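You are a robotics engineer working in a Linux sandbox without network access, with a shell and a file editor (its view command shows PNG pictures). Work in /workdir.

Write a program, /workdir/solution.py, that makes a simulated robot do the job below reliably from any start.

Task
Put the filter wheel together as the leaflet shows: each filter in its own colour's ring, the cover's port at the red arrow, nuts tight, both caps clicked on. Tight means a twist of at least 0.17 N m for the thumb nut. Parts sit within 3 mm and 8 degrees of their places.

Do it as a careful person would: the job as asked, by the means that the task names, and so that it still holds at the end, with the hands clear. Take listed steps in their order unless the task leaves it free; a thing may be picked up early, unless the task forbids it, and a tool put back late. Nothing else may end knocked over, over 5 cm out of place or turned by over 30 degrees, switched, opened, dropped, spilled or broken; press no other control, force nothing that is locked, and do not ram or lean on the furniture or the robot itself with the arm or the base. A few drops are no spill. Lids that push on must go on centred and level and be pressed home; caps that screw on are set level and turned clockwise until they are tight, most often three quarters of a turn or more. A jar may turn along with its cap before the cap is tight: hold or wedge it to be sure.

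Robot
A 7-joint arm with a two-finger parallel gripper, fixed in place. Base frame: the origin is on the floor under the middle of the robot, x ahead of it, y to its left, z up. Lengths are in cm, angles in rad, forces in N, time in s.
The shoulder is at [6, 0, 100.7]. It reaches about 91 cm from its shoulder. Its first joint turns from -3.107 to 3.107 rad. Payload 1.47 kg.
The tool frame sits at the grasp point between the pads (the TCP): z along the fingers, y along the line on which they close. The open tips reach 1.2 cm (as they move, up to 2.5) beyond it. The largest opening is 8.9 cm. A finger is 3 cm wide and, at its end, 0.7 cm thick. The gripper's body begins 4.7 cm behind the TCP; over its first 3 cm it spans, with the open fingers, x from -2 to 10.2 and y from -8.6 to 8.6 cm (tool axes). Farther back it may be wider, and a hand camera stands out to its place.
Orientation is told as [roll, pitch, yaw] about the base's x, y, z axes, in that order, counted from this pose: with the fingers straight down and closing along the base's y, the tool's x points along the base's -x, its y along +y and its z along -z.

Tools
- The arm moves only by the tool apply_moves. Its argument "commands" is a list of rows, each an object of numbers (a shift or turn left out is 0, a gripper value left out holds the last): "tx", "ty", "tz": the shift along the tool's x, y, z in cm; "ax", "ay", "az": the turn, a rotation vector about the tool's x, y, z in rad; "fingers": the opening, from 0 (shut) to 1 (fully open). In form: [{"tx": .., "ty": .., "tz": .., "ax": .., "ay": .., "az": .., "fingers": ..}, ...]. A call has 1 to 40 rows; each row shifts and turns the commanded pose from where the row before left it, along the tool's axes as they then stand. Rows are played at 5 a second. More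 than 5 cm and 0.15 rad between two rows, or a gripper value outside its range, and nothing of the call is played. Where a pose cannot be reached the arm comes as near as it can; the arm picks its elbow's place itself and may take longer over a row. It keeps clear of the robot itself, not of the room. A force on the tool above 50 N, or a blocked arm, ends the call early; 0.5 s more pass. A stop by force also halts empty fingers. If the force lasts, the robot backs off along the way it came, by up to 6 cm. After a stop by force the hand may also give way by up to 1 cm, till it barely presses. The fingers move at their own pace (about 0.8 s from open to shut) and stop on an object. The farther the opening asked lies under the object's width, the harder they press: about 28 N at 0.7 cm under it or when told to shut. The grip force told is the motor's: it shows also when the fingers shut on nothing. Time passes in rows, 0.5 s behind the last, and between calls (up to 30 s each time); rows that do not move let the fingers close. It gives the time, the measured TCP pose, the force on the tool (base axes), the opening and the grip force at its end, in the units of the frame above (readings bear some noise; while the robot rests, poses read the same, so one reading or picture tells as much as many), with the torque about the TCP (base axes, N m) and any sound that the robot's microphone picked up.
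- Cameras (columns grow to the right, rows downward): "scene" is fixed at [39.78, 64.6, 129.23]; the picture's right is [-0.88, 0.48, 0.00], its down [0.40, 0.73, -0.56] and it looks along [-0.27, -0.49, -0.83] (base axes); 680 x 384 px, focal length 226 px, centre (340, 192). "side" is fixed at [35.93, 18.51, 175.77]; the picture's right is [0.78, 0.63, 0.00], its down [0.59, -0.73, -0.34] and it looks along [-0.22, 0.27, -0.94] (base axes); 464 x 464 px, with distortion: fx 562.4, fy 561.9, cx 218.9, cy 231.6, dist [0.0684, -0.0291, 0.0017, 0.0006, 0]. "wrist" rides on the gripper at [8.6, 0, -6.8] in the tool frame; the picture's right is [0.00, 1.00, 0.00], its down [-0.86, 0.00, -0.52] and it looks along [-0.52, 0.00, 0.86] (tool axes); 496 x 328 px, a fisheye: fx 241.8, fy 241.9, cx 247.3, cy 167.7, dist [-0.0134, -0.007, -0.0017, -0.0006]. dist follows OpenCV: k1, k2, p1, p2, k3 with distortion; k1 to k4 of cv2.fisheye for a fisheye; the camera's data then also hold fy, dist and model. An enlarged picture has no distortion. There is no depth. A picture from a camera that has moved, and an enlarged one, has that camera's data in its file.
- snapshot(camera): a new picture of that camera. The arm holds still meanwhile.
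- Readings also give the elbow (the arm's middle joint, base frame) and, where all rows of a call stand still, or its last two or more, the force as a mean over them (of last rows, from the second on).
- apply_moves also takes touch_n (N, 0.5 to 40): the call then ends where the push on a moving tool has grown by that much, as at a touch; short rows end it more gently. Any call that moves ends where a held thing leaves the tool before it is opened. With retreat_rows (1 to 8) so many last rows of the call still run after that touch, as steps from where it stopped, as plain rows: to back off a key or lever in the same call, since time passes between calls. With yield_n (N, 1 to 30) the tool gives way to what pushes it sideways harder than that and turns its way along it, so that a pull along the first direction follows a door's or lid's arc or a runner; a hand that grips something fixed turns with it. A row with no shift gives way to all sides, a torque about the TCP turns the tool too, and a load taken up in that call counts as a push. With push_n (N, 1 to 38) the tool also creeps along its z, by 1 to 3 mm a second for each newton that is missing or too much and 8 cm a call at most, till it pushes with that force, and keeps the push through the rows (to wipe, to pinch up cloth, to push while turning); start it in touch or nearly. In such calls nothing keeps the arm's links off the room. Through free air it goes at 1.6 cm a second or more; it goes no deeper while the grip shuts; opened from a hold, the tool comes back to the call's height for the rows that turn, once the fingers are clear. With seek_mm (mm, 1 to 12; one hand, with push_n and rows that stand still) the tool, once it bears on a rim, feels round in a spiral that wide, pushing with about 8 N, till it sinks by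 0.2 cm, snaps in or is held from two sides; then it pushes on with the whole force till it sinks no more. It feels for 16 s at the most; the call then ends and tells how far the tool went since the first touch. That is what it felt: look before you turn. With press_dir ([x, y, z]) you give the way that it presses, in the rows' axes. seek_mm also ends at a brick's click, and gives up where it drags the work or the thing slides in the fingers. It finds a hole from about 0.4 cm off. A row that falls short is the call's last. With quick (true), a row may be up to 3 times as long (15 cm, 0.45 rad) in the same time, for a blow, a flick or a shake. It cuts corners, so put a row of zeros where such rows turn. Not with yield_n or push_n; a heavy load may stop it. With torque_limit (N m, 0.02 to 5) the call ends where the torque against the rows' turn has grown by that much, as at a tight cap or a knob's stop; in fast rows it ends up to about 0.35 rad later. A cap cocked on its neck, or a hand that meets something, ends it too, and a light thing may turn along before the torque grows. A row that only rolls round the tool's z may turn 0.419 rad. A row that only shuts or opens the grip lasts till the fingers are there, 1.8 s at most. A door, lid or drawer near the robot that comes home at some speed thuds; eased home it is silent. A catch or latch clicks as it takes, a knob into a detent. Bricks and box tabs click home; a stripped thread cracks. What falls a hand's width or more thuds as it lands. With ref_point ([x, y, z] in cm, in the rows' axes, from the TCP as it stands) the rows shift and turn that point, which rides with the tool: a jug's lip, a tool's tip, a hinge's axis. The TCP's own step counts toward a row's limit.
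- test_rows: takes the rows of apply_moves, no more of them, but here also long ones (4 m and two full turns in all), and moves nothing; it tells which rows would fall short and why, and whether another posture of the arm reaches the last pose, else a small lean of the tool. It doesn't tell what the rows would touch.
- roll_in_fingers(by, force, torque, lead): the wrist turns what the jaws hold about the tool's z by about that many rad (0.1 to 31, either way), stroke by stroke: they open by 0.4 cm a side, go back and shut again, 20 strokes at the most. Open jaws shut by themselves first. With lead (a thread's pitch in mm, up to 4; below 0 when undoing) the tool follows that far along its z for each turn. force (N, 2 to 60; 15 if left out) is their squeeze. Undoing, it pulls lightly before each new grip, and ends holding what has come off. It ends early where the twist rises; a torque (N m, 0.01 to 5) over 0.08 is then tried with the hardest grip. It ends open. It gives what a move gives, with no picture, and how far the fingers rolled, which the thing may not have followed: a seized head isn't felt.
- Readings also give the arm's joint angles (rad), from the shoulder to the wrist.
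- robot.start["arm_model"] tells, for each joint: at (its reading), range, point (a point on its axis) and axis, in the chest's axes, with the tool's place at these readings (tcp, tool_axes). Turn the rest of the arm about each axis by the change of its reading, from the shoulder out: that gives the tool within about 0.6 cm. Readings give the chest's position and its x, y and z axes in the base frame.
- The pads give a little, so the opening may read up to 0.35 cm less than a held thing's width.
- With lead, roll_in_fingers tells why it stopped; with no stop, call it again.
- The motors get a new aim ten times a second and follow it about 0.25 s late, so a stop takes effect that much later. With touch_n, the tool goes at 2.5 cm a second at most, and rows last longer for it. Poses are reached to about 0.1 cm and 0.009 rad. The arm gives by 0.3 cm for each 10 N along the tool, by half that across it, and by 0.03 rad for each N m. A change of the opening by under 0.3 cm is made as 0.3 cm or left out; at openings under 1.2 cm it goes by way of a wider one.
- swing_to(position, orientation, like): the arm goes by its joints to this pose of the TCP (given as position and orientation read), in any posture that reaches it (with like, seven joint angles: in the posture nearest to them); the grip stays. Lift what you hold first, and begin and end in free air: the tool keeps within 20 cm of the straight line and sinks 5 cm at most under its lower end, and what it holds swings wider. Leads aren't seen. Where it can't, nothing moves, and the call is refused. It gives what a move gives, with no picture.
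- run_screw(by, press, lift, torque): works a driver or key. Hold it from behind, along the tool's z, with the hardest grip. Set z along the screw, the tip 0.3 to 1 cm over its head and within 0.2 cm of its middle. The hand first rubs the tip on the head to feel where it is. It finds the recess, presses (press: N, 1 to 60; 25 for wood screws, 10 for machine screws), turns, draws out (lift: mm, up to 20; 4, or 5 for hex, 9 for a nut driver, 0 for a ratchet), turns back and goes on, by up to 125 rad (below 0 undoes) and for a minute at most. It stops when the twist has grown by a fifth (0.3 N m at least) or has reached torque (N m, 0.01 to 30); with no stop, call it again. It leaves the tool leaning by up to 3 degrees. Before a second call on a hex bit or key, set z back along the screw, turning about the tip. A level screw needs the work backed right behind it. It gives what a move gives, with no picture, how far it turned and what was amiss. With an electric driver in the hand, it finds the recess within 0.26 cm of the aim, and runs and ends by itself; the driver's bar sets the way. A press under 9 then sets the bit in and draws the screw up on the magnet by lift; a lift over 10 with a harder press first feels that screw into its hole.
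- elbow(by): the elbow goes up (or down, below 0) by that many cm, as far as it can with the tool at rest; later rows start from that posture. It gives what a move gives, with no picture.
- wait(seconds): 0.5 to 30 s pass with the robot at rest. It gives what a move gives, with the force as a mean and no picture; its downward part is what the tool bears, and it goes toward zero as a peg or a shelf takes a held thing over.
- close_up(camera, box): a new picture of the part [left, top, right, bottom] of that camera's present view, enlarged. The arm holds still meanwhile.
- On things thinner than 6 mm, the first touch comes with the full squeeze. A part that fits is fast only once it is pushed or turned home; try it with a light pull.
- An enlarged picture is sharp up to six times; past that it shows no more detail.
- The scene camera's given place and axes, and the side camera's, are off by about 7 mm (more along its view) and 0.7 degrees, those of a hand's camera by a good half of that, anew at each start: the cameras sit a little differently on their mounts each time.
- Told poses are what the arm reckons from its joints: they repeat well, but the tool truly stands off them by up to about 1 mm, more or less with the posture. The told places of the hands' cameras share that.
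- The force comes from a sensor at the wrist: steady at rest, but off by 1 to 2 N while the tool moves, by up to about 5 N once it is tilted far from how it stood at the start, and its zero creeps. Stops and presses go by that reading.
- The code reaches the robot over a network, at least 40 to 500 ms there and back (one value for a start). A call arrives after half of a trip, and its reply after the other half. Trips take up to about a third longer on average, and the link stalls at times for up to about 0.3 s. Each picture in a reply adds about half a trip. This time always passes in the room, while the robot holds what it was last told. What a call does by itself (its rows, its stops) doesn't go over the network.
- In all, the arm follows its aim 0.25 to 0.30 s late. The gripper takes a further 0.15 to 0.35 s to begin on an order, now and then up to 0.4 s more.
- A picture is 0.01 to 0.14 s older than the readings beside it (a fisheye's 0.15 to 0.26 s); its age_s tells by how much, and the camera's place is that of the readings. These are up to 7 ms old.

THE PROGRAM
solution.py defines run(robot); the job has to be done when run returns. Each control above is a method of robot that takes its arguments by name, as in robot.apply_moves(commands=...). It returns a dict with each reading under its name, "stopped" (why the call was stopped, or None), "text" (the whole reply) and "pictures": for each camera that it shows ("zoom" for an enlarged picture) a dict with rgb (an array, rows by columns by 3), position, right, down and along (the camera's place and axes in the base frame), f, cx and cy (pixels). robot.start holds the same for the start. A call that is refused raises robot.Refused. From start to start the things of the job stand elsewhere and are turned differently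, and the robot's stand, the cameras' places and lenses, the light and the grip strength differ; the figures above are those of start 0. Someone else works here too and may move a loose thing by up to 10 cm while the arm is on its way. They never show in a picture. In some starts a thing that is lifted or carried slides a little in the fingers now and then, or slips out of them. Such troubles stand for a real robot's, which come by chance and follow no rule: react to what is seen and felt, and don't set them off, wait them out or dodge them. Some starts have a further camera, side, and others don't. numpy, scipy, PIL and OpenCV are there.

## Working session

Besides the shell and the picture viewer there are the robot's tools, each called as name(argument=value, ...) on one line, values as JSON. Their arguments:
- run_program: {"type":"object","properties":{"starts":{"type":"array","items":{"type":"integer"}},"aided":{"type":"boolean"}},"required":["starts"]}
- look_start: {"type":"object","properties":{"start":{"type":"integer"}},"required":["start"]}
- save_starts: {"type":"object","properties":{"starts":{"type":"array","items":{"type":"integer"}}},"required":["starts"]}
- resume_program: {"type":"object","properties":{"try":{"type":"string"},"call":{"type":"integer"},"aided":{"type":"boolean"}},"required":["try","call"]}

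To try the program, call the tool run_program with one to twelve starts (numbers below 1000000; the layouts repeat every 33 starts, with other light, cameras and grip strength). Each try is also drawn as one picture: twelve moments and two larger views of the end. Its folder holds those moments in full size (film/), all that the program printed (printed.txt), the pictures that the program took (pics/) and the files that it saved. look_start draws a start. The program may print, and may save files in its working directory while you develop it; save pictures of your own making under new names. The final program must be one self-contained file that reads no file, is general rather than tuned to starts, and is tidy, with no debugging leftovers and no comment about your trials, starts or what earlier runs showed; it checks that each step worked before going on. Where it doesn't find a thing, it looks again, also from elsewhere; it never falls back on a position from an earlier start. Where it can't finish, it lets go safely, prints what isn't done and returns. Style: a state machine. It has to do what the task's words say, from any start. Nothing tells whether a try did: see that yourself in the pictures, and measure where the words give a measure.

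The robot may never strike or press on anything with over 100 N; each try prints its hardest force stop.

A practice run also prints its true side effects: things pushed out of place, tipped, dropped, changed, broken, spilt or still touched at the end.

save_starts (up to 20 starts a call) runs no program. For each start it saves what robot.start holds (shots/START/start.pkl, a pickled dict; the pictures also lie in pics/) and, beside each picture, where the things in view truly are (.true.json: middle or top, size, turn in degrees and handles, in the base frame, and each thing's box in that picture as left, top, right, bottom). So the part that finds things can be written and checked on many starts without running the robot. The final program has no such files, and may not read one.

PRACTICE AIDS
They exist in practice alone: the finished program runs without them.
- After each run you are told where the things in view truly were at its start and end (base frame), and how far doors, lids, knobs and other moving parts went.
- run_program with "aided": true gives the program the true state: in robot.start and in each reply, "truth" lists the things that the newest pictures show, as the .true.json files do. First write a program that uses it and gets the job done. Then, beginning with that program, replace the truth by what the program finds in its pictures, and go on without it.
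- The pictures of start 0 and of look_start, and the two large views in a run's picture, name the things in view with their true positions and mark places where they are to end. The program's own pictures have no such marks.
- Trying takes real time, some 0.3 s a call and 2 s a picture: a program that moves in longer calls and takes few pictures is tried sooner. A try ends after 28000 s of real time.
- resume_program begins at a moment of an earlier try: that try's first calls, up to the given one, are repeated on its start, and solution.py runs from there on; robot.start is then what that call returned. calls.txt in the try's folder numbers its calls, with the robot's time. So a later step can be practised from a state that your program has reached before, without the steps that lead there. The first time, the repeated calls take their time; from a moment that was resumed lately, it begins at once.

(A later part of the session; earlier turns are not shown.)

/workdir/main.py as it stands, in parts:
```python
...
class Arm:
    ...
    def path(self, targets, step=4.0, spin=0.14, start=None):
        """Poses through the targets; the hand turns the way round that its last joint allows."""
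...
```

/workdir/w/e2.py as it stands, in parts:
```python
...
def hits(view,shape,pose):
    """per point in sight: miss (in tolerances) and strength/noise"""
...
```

View /workdir/w/a.png

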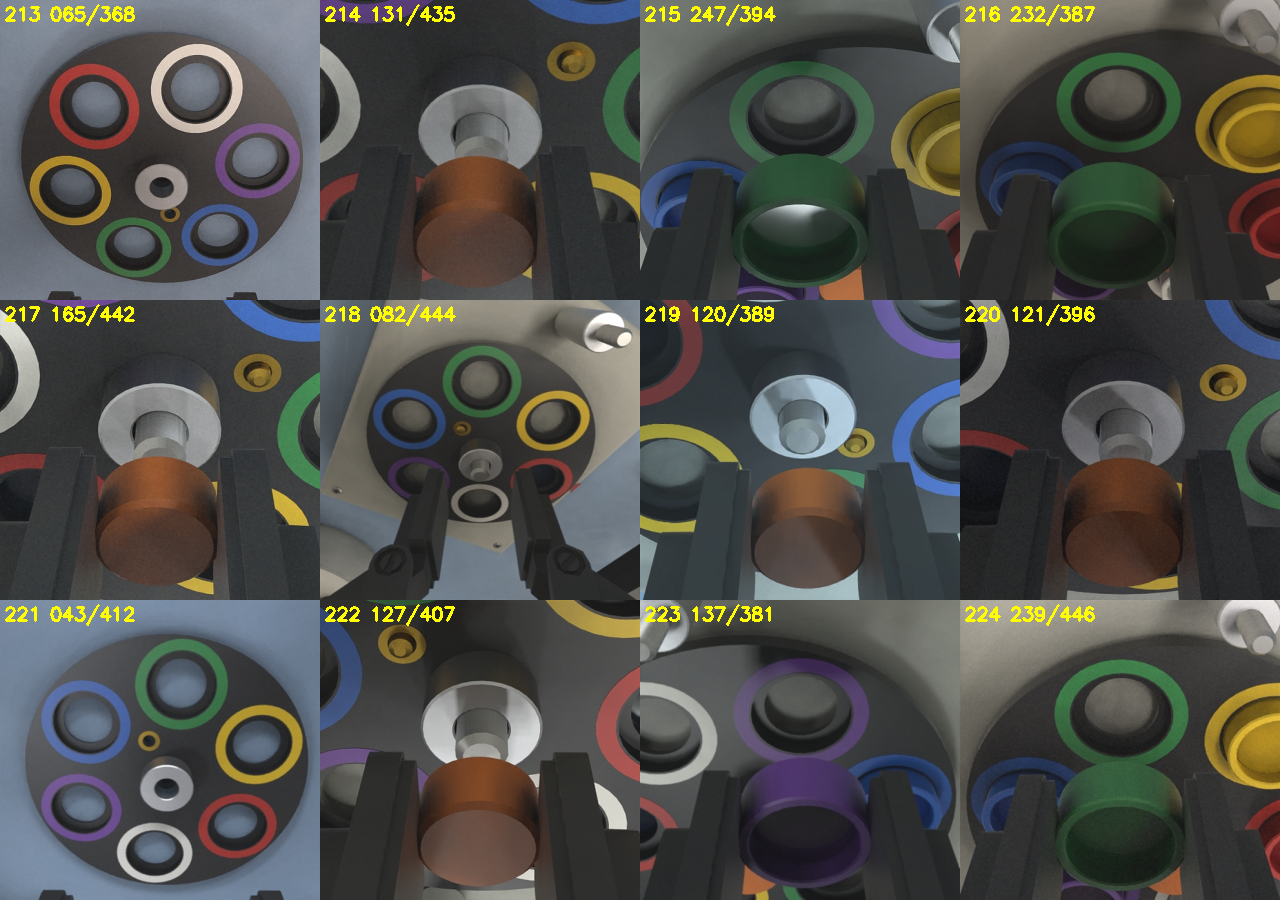

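View /workdir/runs/036_start220/film.png

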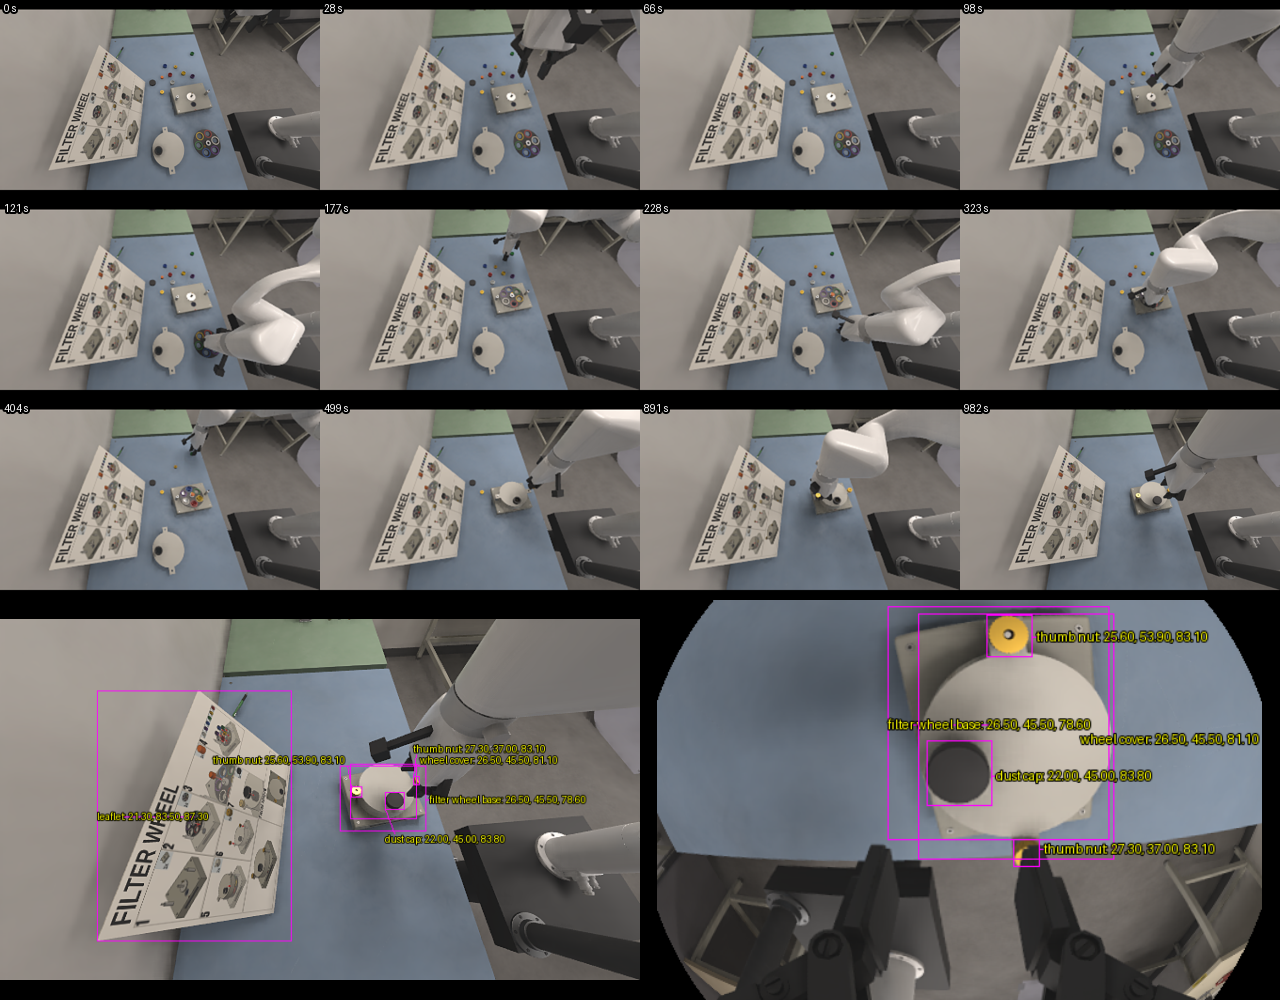

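```bash
cd /workdir; cat > w/z4.py <<'E'
import cv2,glob,numpy as np,json,os
ims=[]
for s in range(213,225):
    run=f'/workdir/runs/036_start{s}'
    fs=sorted(glob.glob(run+'/pics/*_z*.png'),key=lambda f:int(os.path.basename(f).split('_')[0]))
    best=None
    for f in fs:
        im=cv2.imread(f); h=cv2.cvtColor(cv2.resize(im,(160,160)),cv2.COLOR_BGR2HSV).reshape(-1,3).astype(int)
        ok=(h[:,1]>90)&(h[:,2]>25); H=h[ok,0]
        if ((H>45)&(H<85)).sum()>1500: best=f
    im=cv2.imread(best); im=cv2.resize(im,(320,300),interpolation=cv2.INTER_AREA); cv2.putText(im,f'{s} {os.path.basename(best)[:3]}',(4,20),0,.6,(0,255,255),2); ims.append(im)
cv2.imwrite('/workdir/w/a.png',np.vstack([np.hstack(ims[k:k+4]) for k in range(0,12,4)]))
E
python3 w/z4.py; for s in 213 214 215 216 217 218 219 220 221 222 223 224; do echo -n "$s: roll calls $(grep -c roll_in runs/036_start$s/calls.txt); "; done; echo; md5sum solution.py main.py runs/036_start213/solution.py; grep -n "roll_in_fingers" runs/032_start27/trace.txt | sed 's/ j=\[[^]]*\]//' | cut -c1-330
```

```text
213: roll calls 7; 214: roll calls 7; 215: roll calls 8; 216: roll calls 9; 217: roll calls 7; 218: roll calls 11; 219: roll calls 8; 220: roll calls 7; 221: roll calls 8; 222: roll calls 10; 223: roll calls 10; 224: roll calls 11; 
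2a1c85237ac43bce5e18982e5052fe35  solution.py
2a1c85237ac43bce5e18982e5052fe35  main.py
2a1c85237ac43bce5e18982e5052fe35  runs/036_start213/solution.py
339:  #217 roll_in_fingers[0] {'by': 31.0, 'force': 15, 'torque': 0.25, 'lead': 1.0} t=581.0 p=[27.22, 48.74, 85.47] o=[0.007, 0.002, 1.628] F=[-0.24, -0.2, 0.04] w=3.57/0.1 ['fingers rolled: 17.104', 'strokes: 6'] (91s)
344:  #221 roll_in_fingers[0] {'by': 22.59121900145501, 'force': 15, 'torque': 0.25, 'lead': 1.0} t=649.0 p=[27.21, 48.7, 85.23] o=[0.002, -0.004, 1.618] F=[0.05, 0.23, -0.31] w=3.63/0.0 ['fingers rolled: 16.93', 'strokes: 6'] (112s)
349:  #225 roll_in_fingers[0] {'by': 7.0, 'force': 15, 'torque': 0.25, 'lead': 1.0} t=695.7 p=[27.24, 48.63, 85.15] o=[-0.004, -0.005, 1.965] F=[0.04, 0.17, -0.27] w=3.69/0.1 ['fingers rolled: 6.999', 'strokes: 4'] (70s)
354:  #229 roll_in_fingers[0] {'by': 7.0, 'force': 15, 'torque': 0.215, 'lead': 1.0} t=713.9 p=[27.15, 48.74, 85.16] o=[-0.002, -0.004, 2.489] F=[0.19, 0.35, -0.3] w=3.69/0.0 ['fingers rolled: 0.297', 'strokes: 2', 'stopped: the twist at the wrist rose to the torque asked for'] (22s)
360:  #234 roll_in_fingers[0] {'by': 7.0, 'force': 15, 'torque': 0.215, 'lead': 1.0} t=732.4 p=[27.21, 48.72, 85.16] o=[0.0, -0.004, 2.454] F=[0.2, 0.29, -0.26] w=3.69/0.0 ['fingers rolled: 0.367', 'strokes: 2', 'stopped: the twist at the wrist rose to the torque asked for'] (24s)
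```

View /workdir/w/a.png

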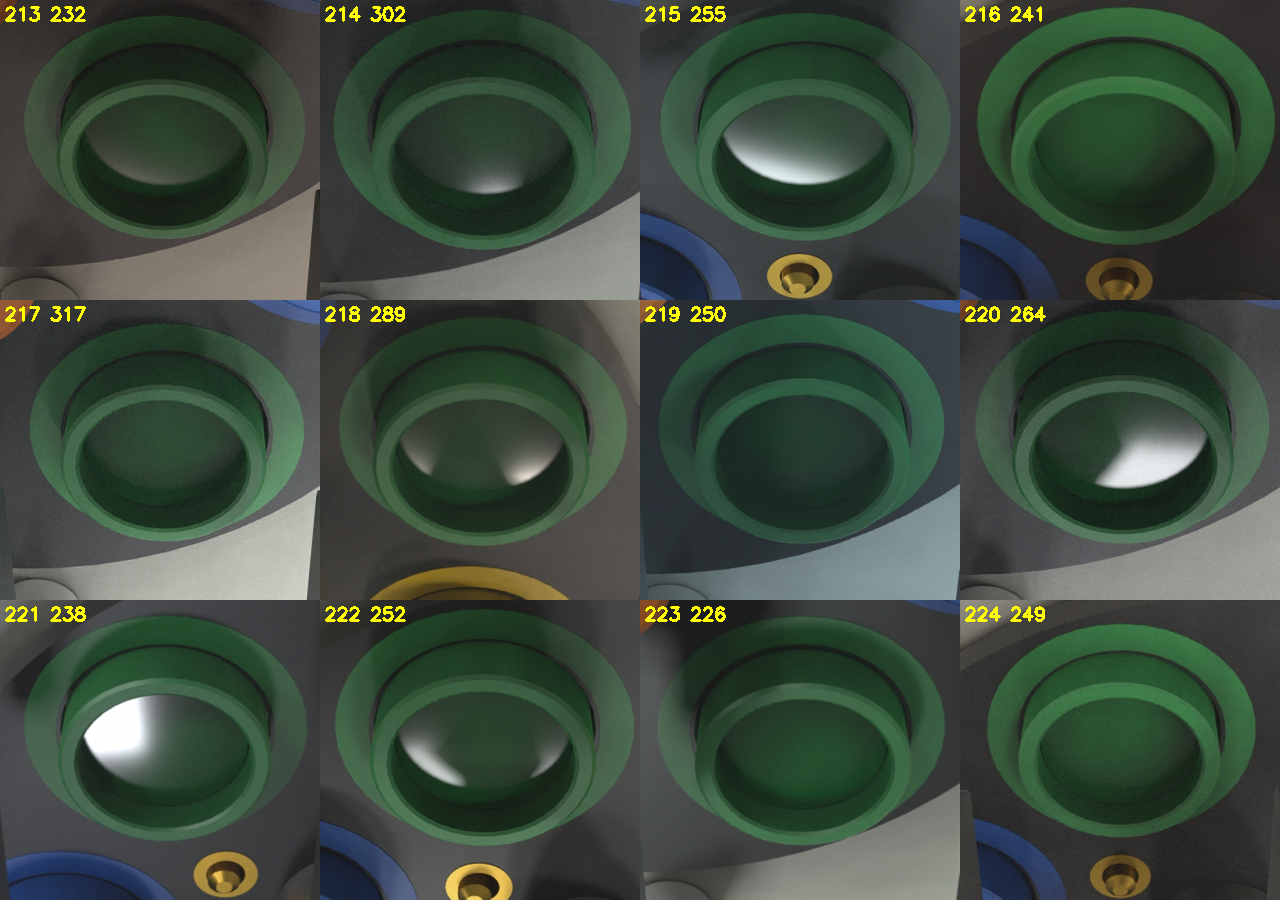

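run_program(starts=[225,226,227,228,229,230,231,232,233,234,235,236], aided=false)

```text
start 225: the program ran to its end; ended at 973 s after 337 calls; force stops 0; side effects: none; picture: runs/037_start225/film.png
truly, at the start (base frame, cm): filter wheel base middle [18.7, 49.0, 78.6], turned -3.0 degrees; filter disc middle [-3.6, 39.0, 75.0], turned 22.0 degrees; camera filter middle [44.3, 52.3, 74.7], turned -25.0 degrees; camera filter middle [25.8, 33.6, 74.7], turned -112.0 degrees; camera filter middle [45.6, 33.3, 74.7], turned 78.0 degrees; camera filter middle [38.4, 37.7, 74.7], turned 169.0 degrees; camera filter middle [33.6, 34.8, 74.7], turned -90.0 degrees; camera filter middle [37.8, 47.9, 74.7], turned 110.0 degrees; wheel cover middle [-6.9, 63.4, 77.1], turned 7.0 degrees; shaft cap middle [32.6, 56.7, 74.6], turned -9.0 degrees; thumb nut middle [39.6, 58.9, 74.7], turned -52.0 degrees; thumb nut middle [46.0, 61.0, 74.7], turned 54.0 degrees; dust cap middle [26.1, 64.1, 74.6], turned 87.0 degrees; leaflet middle [29.6, 81.6, 87.3], turned 0.0 degrees
truly, at the end (base frame, cm): filter wheel base middle [18.7, 49.0, 78.6], turned -3.0 degrees; filter disc middle [18.7, 49.0, 79.4], turned -2.0 degrees; camera filter middle [18.5, 44.6, 79.3], turned -28.0 degrees; camera filter middle [22.5, 46.6, 79.3], turned -115.0 degrees; camera filter middle [22.7, 51.1, 79.3], turned 75.0 degrees; camera filter middle [18.8, 53.6, 79.3], turned 170.0 degrees; camera filter middle [14.9, 51.4, 79.3], turned -93.0 degrees; camera filter middle [14.7, 47.0, 79.3], turned 137.0 degrees; wheel cover middle [18.7, 49.1, 81.1], turned -3.0 degrees; shaft cap middle [18.7, 49.0, 81.0], turned -11.0 degrees; thumb nut middle [27.2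, 48.6, 83.1], turned -18.0 degrees; thumb nut middle [10.2, 49.4, 83.1], turned 108.0 degrees; dust cap middle [18.5, 44.6, 83.8], turned 79.0 degrees; leaflet middle [29.6, 81.6, 87.3], turned 0.0 degrees
cover: the part is not where it was
The filter wheel is put together.

start 226: the program ran to its end; ended at 1346 s after 450 calls; force stops 0; side effects: none; picture: runs/037_start226/film.png
truly, at the start (base frame, cm): filter wheel base middle [13.3, 46.7, 78.6], turned 3.0 degrees; filter disc middle [-14.4, 33.4, 75.0], turned 156.0 degrees; camera filter middle [36.6, 31.9, 74.7], turned 31.0 degrees; camera filter middle [17.7, 34.4, 74.7], turned 88.0 degrees; camera filter middle [34.5, 48.4, 74.7], turned 11.0 degrees; camera filter middle [44.1, 54.4, 74.7], turned -156.0 degrees; camera filter middle [28.1, 32.9, 74.7], turned -2.0 degrees; camera filter middle [18.4, 28.1, 74.7], turned 80.0 degrees; wheel cover middle [-13.6, 55.2, 77.1], turned 13.0 degrees; shaft cap middle [29.6, 41.6, 74.6], turned -9.0 degrees; thumb nut middle [32.5, 54.2, 74.7], turned -79.0 degrees; thumb nut middle [28.2, 45.5, 74.7], turned 1.0 degrees; dust cap middle [24.8, 61.2, 74.6], turned -159.0 degrees; leaflet middle [20.5, 77.5, 87.3], turned 3.0 degrees
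truly, at the end (base frame, cm): filter wheel base middle [13.3, 46.6, 78.6], turned 3.0 degrees; filter disc middle [13.4, 46.6, 79.4], turned 3.0 degrees; camera filter middle [13.6, 42.1, 79.3], turned 34.0 degrees; camera filter middle [17.3, 44.5, 79.3], turned 91.0 degrees; camera filter middle [17.1, 49.1, 79.3], turned 13.0 degrees; camera filter middle [13.2, 51.1, 79.3], turned -154.0 degrees; camera filter middle [9.3, 48.7, 79.3], turned 21.0 degrees; camera filter middle [9.6, 44.2, 79.3], turned 94.0 degrees; wheel cover middle [13.3, 46.7, 81.1], turned 3.0 degrees; shaft cap middle [13.3, 46.6, 81.0], turned -6.0 degrees; thumb nut middle [4.8, 46.1, 83.1], turned -29.0 degrees; thumb nut middle [21.8, 47.0, 83.1], turned -75.0 degrees; dust cap middle [13.6, 42.2, 83.8], turned -156.0 degrees; leaflet middle [20.5, 77.5, 87.3], turned 3.0 degrees
cover: the part is not where it was
thumb nut 1: the part has slipped out of the fingers
The filter wheel is put together.

start 227: the program ran to its end; ended at 969 s after 350 calls; force stops 0; side effects: none; picture: runs/037_start227/film.png
truly, at the start (base frame, cm): filter wheel base middle [25.2, 51.2, 78.6], turned 1.0 degrees; filter disc middle [4.9, 38.0, 75.0], turned 91.0 degrees; camera filter middle [47.5, 46.1, 74.7], turned -83.0 degrees; camera filter middle [36.8, 35.7, 74.7], turned 108.0 degrees; camera filter middle [57.5, 37.5, 74.7], turned 70.0 degrees; camera filter middle [55.4, 53.1, 74.7], turned -7.0 degrees; camera filter middle [44.7, 38.4, 74.7], turned -159.0 degrees; camera filter middle [41.9, 46.5, 74.7], turned 0.0 degrees; wheel cover middle [-6.7, 60.1, 77.1], turned -141.0 degrees; shaft cap middle [39.2, 53.6, 74.6], turned -28.0 degrees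; thumb nut middle [46.7, 55.2, 74.7], turned -43.0 degrees; thumb nut middle [52.7, 64.3, 74.7], turned -7.0 degrees; dust cap middle [37.9, 65.2, 74.6], turned -135.0 degrees
truly, at the end (base frame, cm): filter wheel base middle [25.2, 51.2, 78.6], turned 1.0 degrees; filter disc middle [25.2, 51.3, 79.4], turned 2.0 degrees; camera filter middle [25.3, 46.8, 79.3], turned -82.0 degrees; camera filter middle [29.2, 49.1, 79.3], turned 109.0 degrees; camera filter middle [29.0, 53.7, 79.3], turned 71.0 degrees; camera filter middle [25.1, 55.7, 79.3], turned -6.0 degrees; camera filter middle [21.2, 53.4, 79.3], turned -158.0 degrees; camera filter middle [21.4, 48.9, 79.3], turned 1.0 degrees; wheel cover middle [25.1, 51.3, 81.1], turned 1.0 degrees; shaft cap middle [25.2, 51.2, 81.0], turned -27.0 degrees; thumb nut middle [33.7, 51.4, 83.1], turned -16.0 degrees; thumb nut middle [16.7, 51.1, 83.1], turned 52.0 degrees; dust cap middle [25.2, 46.8, 83.8], turned -134.0 degrees; leaflet middle [13.9, 84.5, 87.3], turned 3.0 degrees
The filter wheel is put together.

start 228: the program ran to its end; ended at 1328 s after 407 calls; force stops 0; side effects: none; picture: runs/037_start228/film.png
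truly, at the start (base frame, cm): filter wheel base middle [24.2, 52.3, 78.6], turned -88.0 degrees; filter disc middle [2.1, 34.4, 75.0], turned 17.0 degrees; camera filter middle [51.6, 39.3, 74.7], turned -29.0 degrees; camera filter middle [28.9, 33.3, 74.7], turned 35.0 degrees; camera filter middle [58.9, 42.1, 74.7], turned 90.0 degrees; camera filter middle [49.1, 46.9, 74.7], turned -37.0 degrees; camera filter middle [36.6, 31.0, 74.7], turned -150.0 degrees; camera filter middle [41.2, 37.4, 74.7], turned 71.0 degrees; wheel cover middle [0.0, 55.5, 77.1], turned -16.0 degrees; shaft cap middle [41.7, 43.3, 74.6], turned -101.0 degrees; thumb nut middle [51.6, 52.9, 74.7], turned 104.0 degrees; thumb nut middle [61.9, 51.8, 74.7], turned 60.0 degrees; dust cap middle [46.4, 65.3, 74.6], turned -152.0 degrees
truly, at the end (base frame, cm): filter wheel base middle [24.1, 52.2, 78.6], turned -88.0 degrees; filter disc middle [24.1, 52.3, 79.4], turned -89.0 degrees; camera filter middle [19.7, 52.2, 79.3], turned -25.0 degrees; camera filter middle [21.9, 48.4, 79.3], turned 37.0 degrees; camera filter middle [26.5, 48.5, 79.3], turned 90.0 degrees; camera filter middle [28.7, 52.4, 79.3], turned -36.0 degrees; camera filter middle [26.3, 56.2, 79.3], turned -149.0 degrees; camera filter middle [21.8, 56.2, 79.3], turned 73.0 degrees; wheel cover middle [24.1, 52.2, 81.1], turned -88.0 degrees; shaft cap middle [24.1, 52.2, 81.0], turned -99.0 degrees; thumb nut middle [24.5, 43.7, 83.1], turned 144.0 degrees; thumb nut middle [23.8, 60.7, 83.1], turned 100.0 degrees; dust cap middle [19.6, 52.1, 83.8], turned -149.0 degrees; leaflet middle [18.0, 80.4, 87.3], turned 5.0 degrees
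disc onto the shaft: the part is not where it was
The filter wheel is put together.

start 229: the program ran to its end; ended at 1180 s after 397 calls; force stops 0; side effects: none; picture: runs/037_start229/film.png
truly, at the start (base frame, cm): filter wheel base middle [26.0, 36.7, 78.6], turned -178.0 degrees; filter disc middle [4.4, 31.5, 75.0], turned -52.0 degrees; camera filter middle [51.9, 48.6, 74.7], turned -33.0 degrees; camera filter middle [44.8, 32.3, 74.7], turned 30.0 degrees; camera filter middle [62.8, 40.6, 74.7], turned -63.0 degrees; camera filter middle [60.6, 46.0, 74.7], turned 145.0 degrees; camera filter middle [55.1, 40.7, 74.7], turned 24.0 degrees; camera filter middle [36.9, 53.0, 74.7], turned -101.0 degrees; wheel cover middle [-2.7, 51.8, 77.1], turned -174.0 degrees; shaft cap middle [45.9, 39.3, 74.6], turned -117.0 degrees; thumb nut middle [42.8, 61.2, 74.7], turned -8.0 degrees; thumb nut middle [57.9, 62.7, 74.7], turned -107.0 degrees; dust cap middle [43.3, 54.4, 74.6], turned 80.0 degrees
truly, at the end (base frame, cm): filter wheel base middle [26.0, 36.7, 78.6], turned -178.0 degrees; filter disc middle [26.0, 36.7, 79.4], turned -178.0 degrees; camera filter middle [25.8, 41.2, 79.3], turned -30.0 degrees; camera filter middle [22.0, 38.8, 79.3], turned 32.0 degrees; camera filter middle [22.2, 34.2, 79.3], turned -66.0 degrees; camera filter middle [26.2, 32.2, 79.3], turned 147.0 degrees; camera filter middle [30.0, 34.6, 79.3], turned 26.0 degrees; camera filter middle [29.8, 39.1, 79.3], turned -99.0 degrees; wheel cover middle [26.0, 36.7, 81.1], turned -178.0 degrees; shaft cap middle [26.0, 36.7, 81.0], turned -114.0 degrees; thumb nut middle [17.5, 36.3, 83.1], turned 21.0 degrees; thumb nut middle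 [34.5, 37.0, 83.1], turned -77.0 degrees; dust cap middle [25.9, 41.2, 83.8], turned 84.0 degrees; leaflet middle [20.9, 77.1, 87.3], turned 4.0 degrees
disc onto the shaft: the part has slipped out of the fingers
filter 6: the part has slipped out of the fingers
The filter wheel is put together.

start 230: the program ran to its end; ended at 1255 s after 400 calls; force stops 0; side effects: none; picture: runs/037_start230/film.png
truly, at the start (base frame, cm): filter wheel base middle [19.0, 42.9, 78.6], turned -3.0 degrees; filter disc middle [-7.1, 34.8, 75.0], turned 143.0 degrees; camera filter middle [32.7, 30.8, 74.7], turned 14.0 degrees; camera filter middle [26.4, 29.6, 74.7], turned -107.0 degrees; camera filter middle [54.3, 43.9, 74.7], turned 12.0 degrees; camera filter middle [47.9, 50.8, 74.7], turned 110.0 degrees; camera filter middle [33.4, 39.2, 74.7], turned 4.0 degrees; camera filter middle [35.3, 45.3, 74.7], turned -55.0 degrees; wheel cover middle [-2.8, 53.7, 77.1], turned -1.0 degrees; shaft cap middle [27.4, 54.2, 74.6], turned -20.0 degrees; thumb nut middle [48.5, 45.3, 74.7], turned 127.0 degrees; thumb nut middle [42.7, 49.1, 74.7], turned -63.0 degrees; dust cap middle [37.8, 55.9, 74.6], turned 4.0 degrees
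truly, at the end (base frame, cm): filter wheel base middle [19.0, 42.9, 78.6], turned -3.0 degrees; filter disc middle [19.0, 42.9, 79.4], turned -5.0 degrees; camera filter middle [18.6, 38.5, 79.3], turned 9.0 degrees; camera filter middle [22.7, 40.4, 79.3], turned -112.0 degrees; camera filter middle [23.0, 44.8, 79.3], turned 58.0 degrees; camera filter middle [19.3, 47.4, 79.3], turned 105.0 degrees; camera filter middle [15.3, 45.6, 79.3], turned 60.0 degrees; camera filter middle [14.9, 41.1, 79.3], turned -40.0 degrees; wheel cover middle [19.0, 42.9, 81.1], turned -4.0 degrees; shaft cap middle [19.0, 42.9, 81.0], turned -25.0 degrees; thumb nut middle [27.5, 42.4, 83.1], turned 71.0 degrees; thumb nut middle [10.5, 43.4, 83.1], turned -1.0 degrees; dust cap middle [18.7, 38.4, 83.8], turned 0.0 degrees; leaflet middle [22.8, 73.4, 87.3], turned -2.0 degrees
filter 6: the part is not where it was
thumb nut 1: the part has slipped out of the fingers
The filter wheel is put together.

start 231: the program ran to its end; ended at 977 s after 330 calls; force stops 0; side effects: none; picture: runs/037_start231/film.png
truly, at the start (base frame, cm): filter wheel base middle [13.7, 43.4, 78.6], turned 1.0 degrees; filter disc middle [-14.8, 36.6, 75.0], turned -89.0 degrees; camera filter middle [32.7, 42.2, 74.7], turned -4.0 degrees; camera filter middle [30.7, 33.2, 74.7], turned 74.0 degrees; camera filter middle [53.5, 38.9, 74.7], turned 174.0 degrees; camera filter middle [39.7, 43.4, 74.7], turned 20.0 degrees; camera filter middle [36.2, 35.7, 74.7], turned -112.0 degrees; camera filter middle [17.6, 30.5, 74.7], turned 109.0 degrees; wheel cover middle [-8.7, 54.6, 77.1], turned 1.0 degrees; shaft cap middle [31.6, 50.6, 74.6], turned -60.0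 degrees; thumb nut middle [35.9, 49.5, 74.7], turned -7.0 degrees; thumb nut middle [42.8, 57.8, 74.7], turned 2.0 degrees; dust cap middle [28.3, 57.7, 74.6], turned -79.0 degrees
truly, at the end (base frame, cm): filter wheel base middle [13.6, 43.4, 78.6], turned 1.0 degrees; filter disc middle [13.7, 43.4, 79.4], turned 1.0 degrees; camera filter middle [13.8, 39.0, 79.3], turned -4.0 degrees; camera filter middle [17.6, 41.2, 79.3], turned 74.0 degrees; camera filter middle [13.6, 47.9, 79.3], turned 21.0 degrees; camera filter middle [9.7, 45.6, 79.3], turned -83.0 degrees; camera filter middle [9.8, 41.1, 79.3], turned 112.0 degrees; wheel cover middle [13.6, 43.5, 81.1], turned 1.0 degrees; shaft cap middle [13.6, 43.4, 81.0], turned -59.0 degrees; thumb nut middle [22.1, 43.6, 83.1], turned 22.0 degrees; thumb nut middle [5.1, 43.2, 83.1], turned 62.0 degrees; dust cap middle [13.7, 39.0, 83.8], turned -78.0 degrees; leaflet middle [4.8, 77.8, 87.3], turned 12.0 degrees
cover: the part is not where it was
The filter wheel is put together.

start 232: the program ran to its end; ended at 998 s after 338 calls; force stops 0; side effects: none; picture: runs/037_start232/film.png
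truly, at the start (base frame, cm): filter wheel base middle [18.0, 47.2, 78.6], turned 3.0 degrees; filter disc middle [-3.2, 35.2, 75.0], turned 7.0 degrees; camera filter middle [42.7, 38.4, 74.7], turned 102.0 degrees; camera filter middle [28.4, 34.7, 74.7], turned -61.0 degrees; camera filter middle [51.3, 34.3, 74.7], turned -152.0 degrees; camera filter middle [49.2, 40.1, 74.7], turned -169.0 degrees; camera filter middle [43.7, 27.9, 74.7], turned 88.0 degrees; camera filter middle [35.4, 40.7, 74.7], turned 139.0 degrees; wheel cover middle [-6.0, 59.6, 77.1], turned 7.0 degrees; shaft cap middle [37.5, 58.3, 74.6], turned 159.0 degrees; thumb nut middle [35.7, 46.9, 74.7], turned -15.0 degrees; thumb nut middle [47.3, 50.6, 74.7], turned -34.0 degrees; dust cap middle [21.5, 64.4, 74.6], turned 46.0 degrees
truly, at the end (base frame, cm): filter wheel base middle [18.0, 47.2, 78.6], turned 3.0 degrees; filter disc middle [18.0, 47.2, 79.4], turned 3.0 degrees; camera filter middle [18.3, 42.7, 79.3], turned 105.0 degrees; camera filter middle [22.1, 45.2, 79.3], turned -59.0 degrees; camera filter middle [21.8, 49.6, 79.3], turned -145.0 degrees; camera filter middle [17.8, 51.7, 79.3], turned -166.0 degrees; camera filter middle [14.0, 49.3, 79.3], turned 85.0 degrees; camera filter middle [14.3, 44.7, 79.3], turned 142.0 degrees; wheel cover middle [18.1, 47.2, 81.1], turned 3.0 degrees; shaft cap middle [18.0, 47.2, 81.0], turned 162.0 degrees; thumb nut middle [26.5, 47.6, 83.1], turned 16.0 degrees; thumb nut middle [9.5, 46.8, 83.1], turned 15.0 degrees; dust cap middle [18.3, 42.7, 83.8], turned 49.0 degrees; leaflet middle [16.9, 81.2, 87.3], turned -2.0 degrees
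filter 2: the part is not where it was
The filter wheel is put together.

start 233: the program ran to its end; ended at 958 s after 324 calls; force stops 0; side effects: none; picture: runs/037_start233/film.png
truly, at the start (base frame, cm): filter wheel base middle [16.5, 49.8, 78.6], turned -89.0 degrees; filter disc middle [-2.4, 33.5, 75.0], turned 58.0 degrees; camera filter middle [32.9, 49.2, 74.7], turned -39.0 degrees; camera filter middle [17.6, 34.9, 74.7], turned 132.0 degrees; camera filter middle [55.7, 36.8, 74.7], turned 178.0 degrees; camera filter middle [54.2, 53.6, 74.7], turned 152.0 degrees; camera filter middle [31.6, 29.5, 74.7], turned -123.0 degrees; camera filter middle [37.2, 38.9, 74.7], turned -74.0 degrees; wheel cover middle [-5.4, 61.6, 77.1], turned 1.0 degrees; shaft cap middle [29.5, 39.5, 74.6], turned -9.0 degrees; thumb nut middle [43.5, 58.3, 74.7], turned 28.0 degrees; thumb nut middle [41.4, 51.9, 74.7], turned -130.0 degrees; dust cap middle [34.9, 57.2, 74.6], turned 98.0 degrees
truly, at the end (base frame, cm): filter wheel base middle [16.5, 49.8, 78.6], turned -89.0 degrees; filter disc middle [16.5, 49.8, 79.4], turned -90.0 degrees; camera filter middle [12.1, 49.8, 79.3], turned -37.0 degrees; camera filter middle [18.8, 46.0, 79.3], turned 179.0 degrees; camera filter middle [21.0, 49.8, 79.3], turned 151.0 degrees; camera filter middle [18.8, 53.7, 79.3], turned -123.0 degrees; camera filter middle [14.3, 53.7, 79.3], turned -75.0 degrees; wheel cover middle [16.6, 49.7, 81.1], turned -89.0 degrees; shaft cap middle [16.5, 49.8, 81.0], turned -8.0 degrees; thumb nut middle [16.3, 58.3, 83.1], turned 70.0 degrees; thumb nut middle [16.7, 41.3, 83.1], turned -87.0 degrees; dust cap middle [12.1, 49.7, 83.8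], turned 100.0 degrees; leaflet middle [29.6, 75.1, 87.3], turned 4.0 degrees
The filter wheel is put together.

start 234: the program ran to its end; ended at 1000 s after 331 calls; force stops 0; side effects: none; picture: runs/037_start234/film.png
truly, at the start (base frame, cm): filter wheel base middle [17.9, 58.7, 78.6], turned 85.0 degrees; filter disc middle [-6.1, 37.8, 75.0], turned -21.0 degrees; camera filter middle [42.2, 50.7, 74.7], turned 22.0 degrees; camera filter middle [26.7, 42.5, 74.7], turned 146.0 degrees; camera filter middle [54.0, 38.5, 74.7], turned -60.0 degrees; camera filter middle [50.7, 54.9, 74.7], turned -147.0 degrees; camera filter middle [24.6, 34.0, 74.7], turned -48.0 degrees; camera filter middle [31.3, 48.1, 74.7], turned -15.0 degrees; wheel cover middle [-3.5, 62.4, 77.1], turned 5.0 degrees; shaft cap middle [29.7, 53.9, 74.6], turned 80.0 degrees; thumb nut middle [42.0, 41.7, 74.7], turned -175.0 degrees; thumb nut middle [37.0, 43.6, 74.7], turned 100.0 degrees; dust cap middle [38.6, 62.9, 74.6], turned 174.0 degrees
truly, at the end (base frame, cm): filter wheel base middle [17.8, 58.7, 78.6], turned 84.0 degrees; filter disc middle [17.8, 58.7, 79.4], turned 84.0 degrees; camera filter middle [22.3, 58.2, 79.3], turned 23.0 degrees; camera filter middle [20.5, 62.4, 79.3], turned 150.0 degrees; camera filter middle [16.1, 62.9, 79.3], turned -56.0 degrees; camera filter middle [13.3, 59.2, 79.3], turned -146.0 degrees; camera filter middle [15.1, 55.2, 79.3], turned -43.0 degrees; camera filter middle [19.6, 54.6, 79.3], turned -11.0 degrees; wheel cover middle [17.8, 58.7, 81.1], turned 84.0 degrees; shaft cap middle [17.8, 58.7, 81.0], turned 85.0 degrees; thumb nut middle [18.7, 67.1, 83.1], turned -132.0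 degrees; thumb nut middle [17.0, 50.2, 83.1], turned 143.0 degrees; dust cap middle [22.3, 58.3, 83.8], turned 178.0 degrees; leaflet middle [25.4, 83.7, 87.3], turned -5.0 degrees
The filter wheel is put together.

start 235: the program ran to its end; ended at 1002 s after 321 calls; force stops 0; side effects: none; picture: runs/037_start235/film.png
truly, at the start (base frame, cm): filter wheel base middle [11.4, 41.7, 78.6], turned 96.0 degrees; filter disc middle [-10.6, 32.9, 75.0], turned 142.0 degrees; camera filter middle [24.7, 37.8, 74.7], turned -62.0 degrees; camera filter middle [24.5, 32.1, 74.7], turned 148.0 degrees; camera filter middle [40.4, 27.6, 74.7], turned 7.0 degrees; camera filter middle [36.8, 42.1, 74.7], turned -133.0 degrees; camera filter middle [32.8, 33.8, 74.7], turned 152.0 degrees; camera filter middle [29.8, 42.4, 74.7], turned 1.0 degrees; wheel cover middle [-9.8, 52.0, 77.1], turned -3.0 degrees; shaft cap middle [16.8, 58.2, 74.6], turned -58.0 degrees; thumb nut middle [34.2, 48.8, 74.7], turned 23.0 degrees; thumb nut middle [44.7, 51.9, 74.7], turned 140.0 degrees; dust cap middle [25.4, 61.3, 74.6], turned -74.0 degrees
truly, at the end (base frame, cm): filter wheel base middle [11.4, 41.7, 78.6], turned 96.0 degrees; filter disc middle [11.4, 41.7, 79.4], turned 96.0 degrees; camera filter middle [15.9, 42.2, 79.3], turned -67.0 degrees; camera filter middle [13.3, 45.9, 79.3], turned 154.0 degrees; camera filter middle [8.7, 45.4, 79.3], turned 3.0 degrees; camera filter middle [7.0, 41.3, 79.3], turned -137.0 degrees; camera filter middle [9.6, 37.6, 79.3], turned 149.0 degrees; camera filter middle [14.0, 38.1, 79.3], turned -3.0 degrees; wheel cover middle [11.4, 41.7, 81.1], turned 96.0 degrees; shaft cap middle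 [11.4, 41.7, 81.0], turned -61.0 degrees; thumb nut middle [10.5, 50.1, 83.1], turned 67.0 degrees; thumb nut middle [12.4, 33.2, 83.1], turned -175.0 degrees; dust cap middle [15.9, 42.3, 83.8], turned -78.0 degrees; leaflet middle [4.5, 79.6, 87.3], turned -5.0 degrees
The filter wheel is put together.

start 236: the program ran to its end; ended at 930 s after 349 calls; force stops 0; side effects: none; picture: runs/037_start236/film.png
truly, at the start (base frame, cm): filter wheel base middle [20.3, 39.5, 78.6], turned 78.0 degrees; filter disc middle [-5.7, 33.4, 75.0], turned 29.0 degrees; camera filter middle [39.2, 41.4, 74.7], turned 2.0 degrees; camera filter middle [34.3, 30.0, 74.7], turned 105.0 degrees; camera filter middle [52.0, 31.9, 74.7], turned -56.0 degrees; camera filter middle [49.1, 47.0, 74.7], turned -32.0 degrees; camera filter middle [33.5, 35.4, 74.7], turned -90.0 degrees; camera filter middle [34.5, 41.8, 74.7], turned -15.0 degrees; wheel cover middle [-7.3, 58.8, 77.1], turned 0.0 degrees; shaft cap middle [31.9, 58.7, 74.6], turned -19.0 degrees; thumb nut middle [39.8, 48.4, 74.7], turned -169.0 degrees; thumb nut middle [49.7, 55.3, 74.7], turned -21.0 degrees; dust cap middle [14.7, 58.3, 74.6], turned 10.0 degrees
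truly, at the end (base frame, cm): filter wheel base middle [20.3, 39.5, 78.6], turned 78.0 degrees; filter disc middle [20.3, 39.5, 79.4], turned 79.0 degrees; camera filter middle [24.7, 38.7, 79.3], turned -2.0 degrees; camera filter middle [23.2, 43.0, 79.3], turned 103.0 degrees; camera filter middle [18.8, 43.9, 79.3], turned -57.0 degrees; camera filter middle [15.9, 40.5, 79.3], turned -34.0 degrees; camera filter middle [17.3, 36.1, 79.3], turned -93.0 degrees; camera filter middle [21.7, 35.3, 79.3], turned -15.0 degrees; wheel cover middle [20.3, 39.5, 81.1], turned 78.0 degrees; shaft cap middle [20.3, 39.5, 81.0], turned -21.0 degrees; thumb nut middle [22.0, 47.8, 83.1], turned -130.0 degrees; thumb nut middle [18.5, 31.2, 83.1], turned 14.0 degrees; dust cap middle [24.7, 38.6, 83.8], turned 8.0 degrees; leaflet middle [14.5, 79.8, 87.3], turned -4.0 degrees
The filter wheel is put together.
```

```bash
cd /workdir; cat > w/z5.py <<'E'
import cv2,glob,numpy as np,os
ims=[]
for s,(lo,hi) in ((231,(45,85)),(233,(20,34))):
    run=f'/workdir/runs/037_start{s}'
    fs=sorted(glob.glob(run+'/pics/*_z*.png'),key=lambda f:int(os.path.basename(f).split('_')[0])); hits=[]
    for f in fs:
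        if int(os.path.basename(f).split('_')[0])>262: break
        h=cv2.cvtColor(cv2.resize(cv2.imread(f),(160,160)),cv2.COLOR_BGR2HSV).reshape(-1,3).astype(int)
        H=h[(h[:,1]>90)&(h[:,2]>25),0]
        if ((H>lo)&(H<hi)).sum()>6000: hits.append(f)
    row=[cv2.resize(cv2.imread(f),(300,300),interpolation=cv2.INTER_AREA) for f in hits[-2:]]
    for im,f in zip(row,hits[-2:]): cv2.putText(im,f'{s} {os.path.basename(f)[:3]}',(4,20),0,.6,(0,255,255),2)
    film=cv2.imread(run+'/film.png')[600:]; row.append(cv2.resize(film,(960,300),interpolation=cv2.INTER_AREA))
    ims.append(np.hstack(row))
cv2.imwrite('/workdir/w/a.png',np.vstack(ims))
E
python3 w/z5.py; md5sum solution.py runs/037_start236/solution.py runs/036_start213/solution.py; cat runs/036_start*/printed.txt runs/037_start*/printed.txt | sed 's/^[^:]*: //' | sort | uniq -c; grep -l slipped runs/03[67]_start*/printed.txt | wc -l
```

```text
2a1c85237ac43bce5e18982e5052fe35  solution.py
2a1c85237ac43bce5e18982e5052fe35  runs/037_start236/solution.py
2a1c85237ac43bce5e18982e5052fe35  runs/036_start213/solution.py
     24 The filter wheel is put together.
      1 the arm did not get there: out of reach
      8 the part has slipped out of the fingers
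     11 the part is not where it was
6
Traceback (most recent call last):
  File "/workdir/w/z5.py", line 15, in <module>
    cv2.imwrite('/workdir/w/a.png',np.vstack(ims))
                                   ~~~~~~~~~^^^^^
    return _nx.concatenate(arrs, 0, dtype=dtype, casting=casting)
           ~~~~~~~~~~~~~~~^^^^^^^^^^^^^^^^^^^^^^^^^^^^^^^^^^^^^^^
ValueError: all the input array dimensions except for the concatenation axis must match exactly, but along dimension 1, the array at index 0 has size 1260 and the array at index 1 has size 1560
```

View /workdir/w/a.png

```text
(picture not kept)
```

```bash
cd /workdir; sed -i 's/hits\[-2:\]/hits[-1:]/g' w/z5.py; python3 w/z5.py && echo ok
```

```text
ok
```

View /workdir/w/a.png

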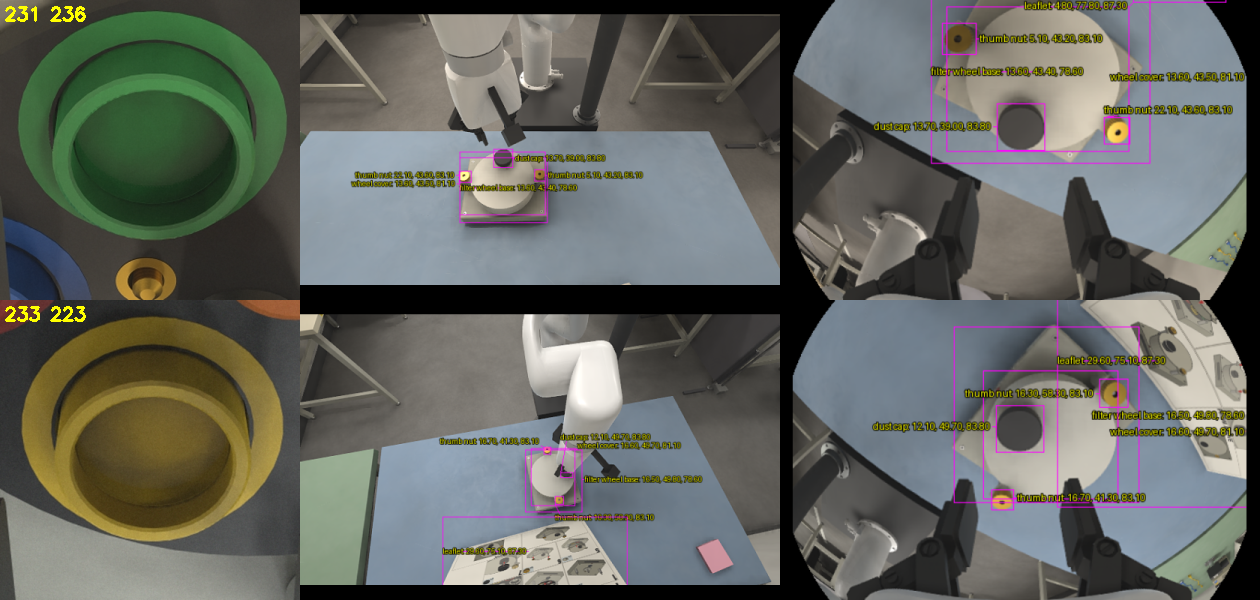

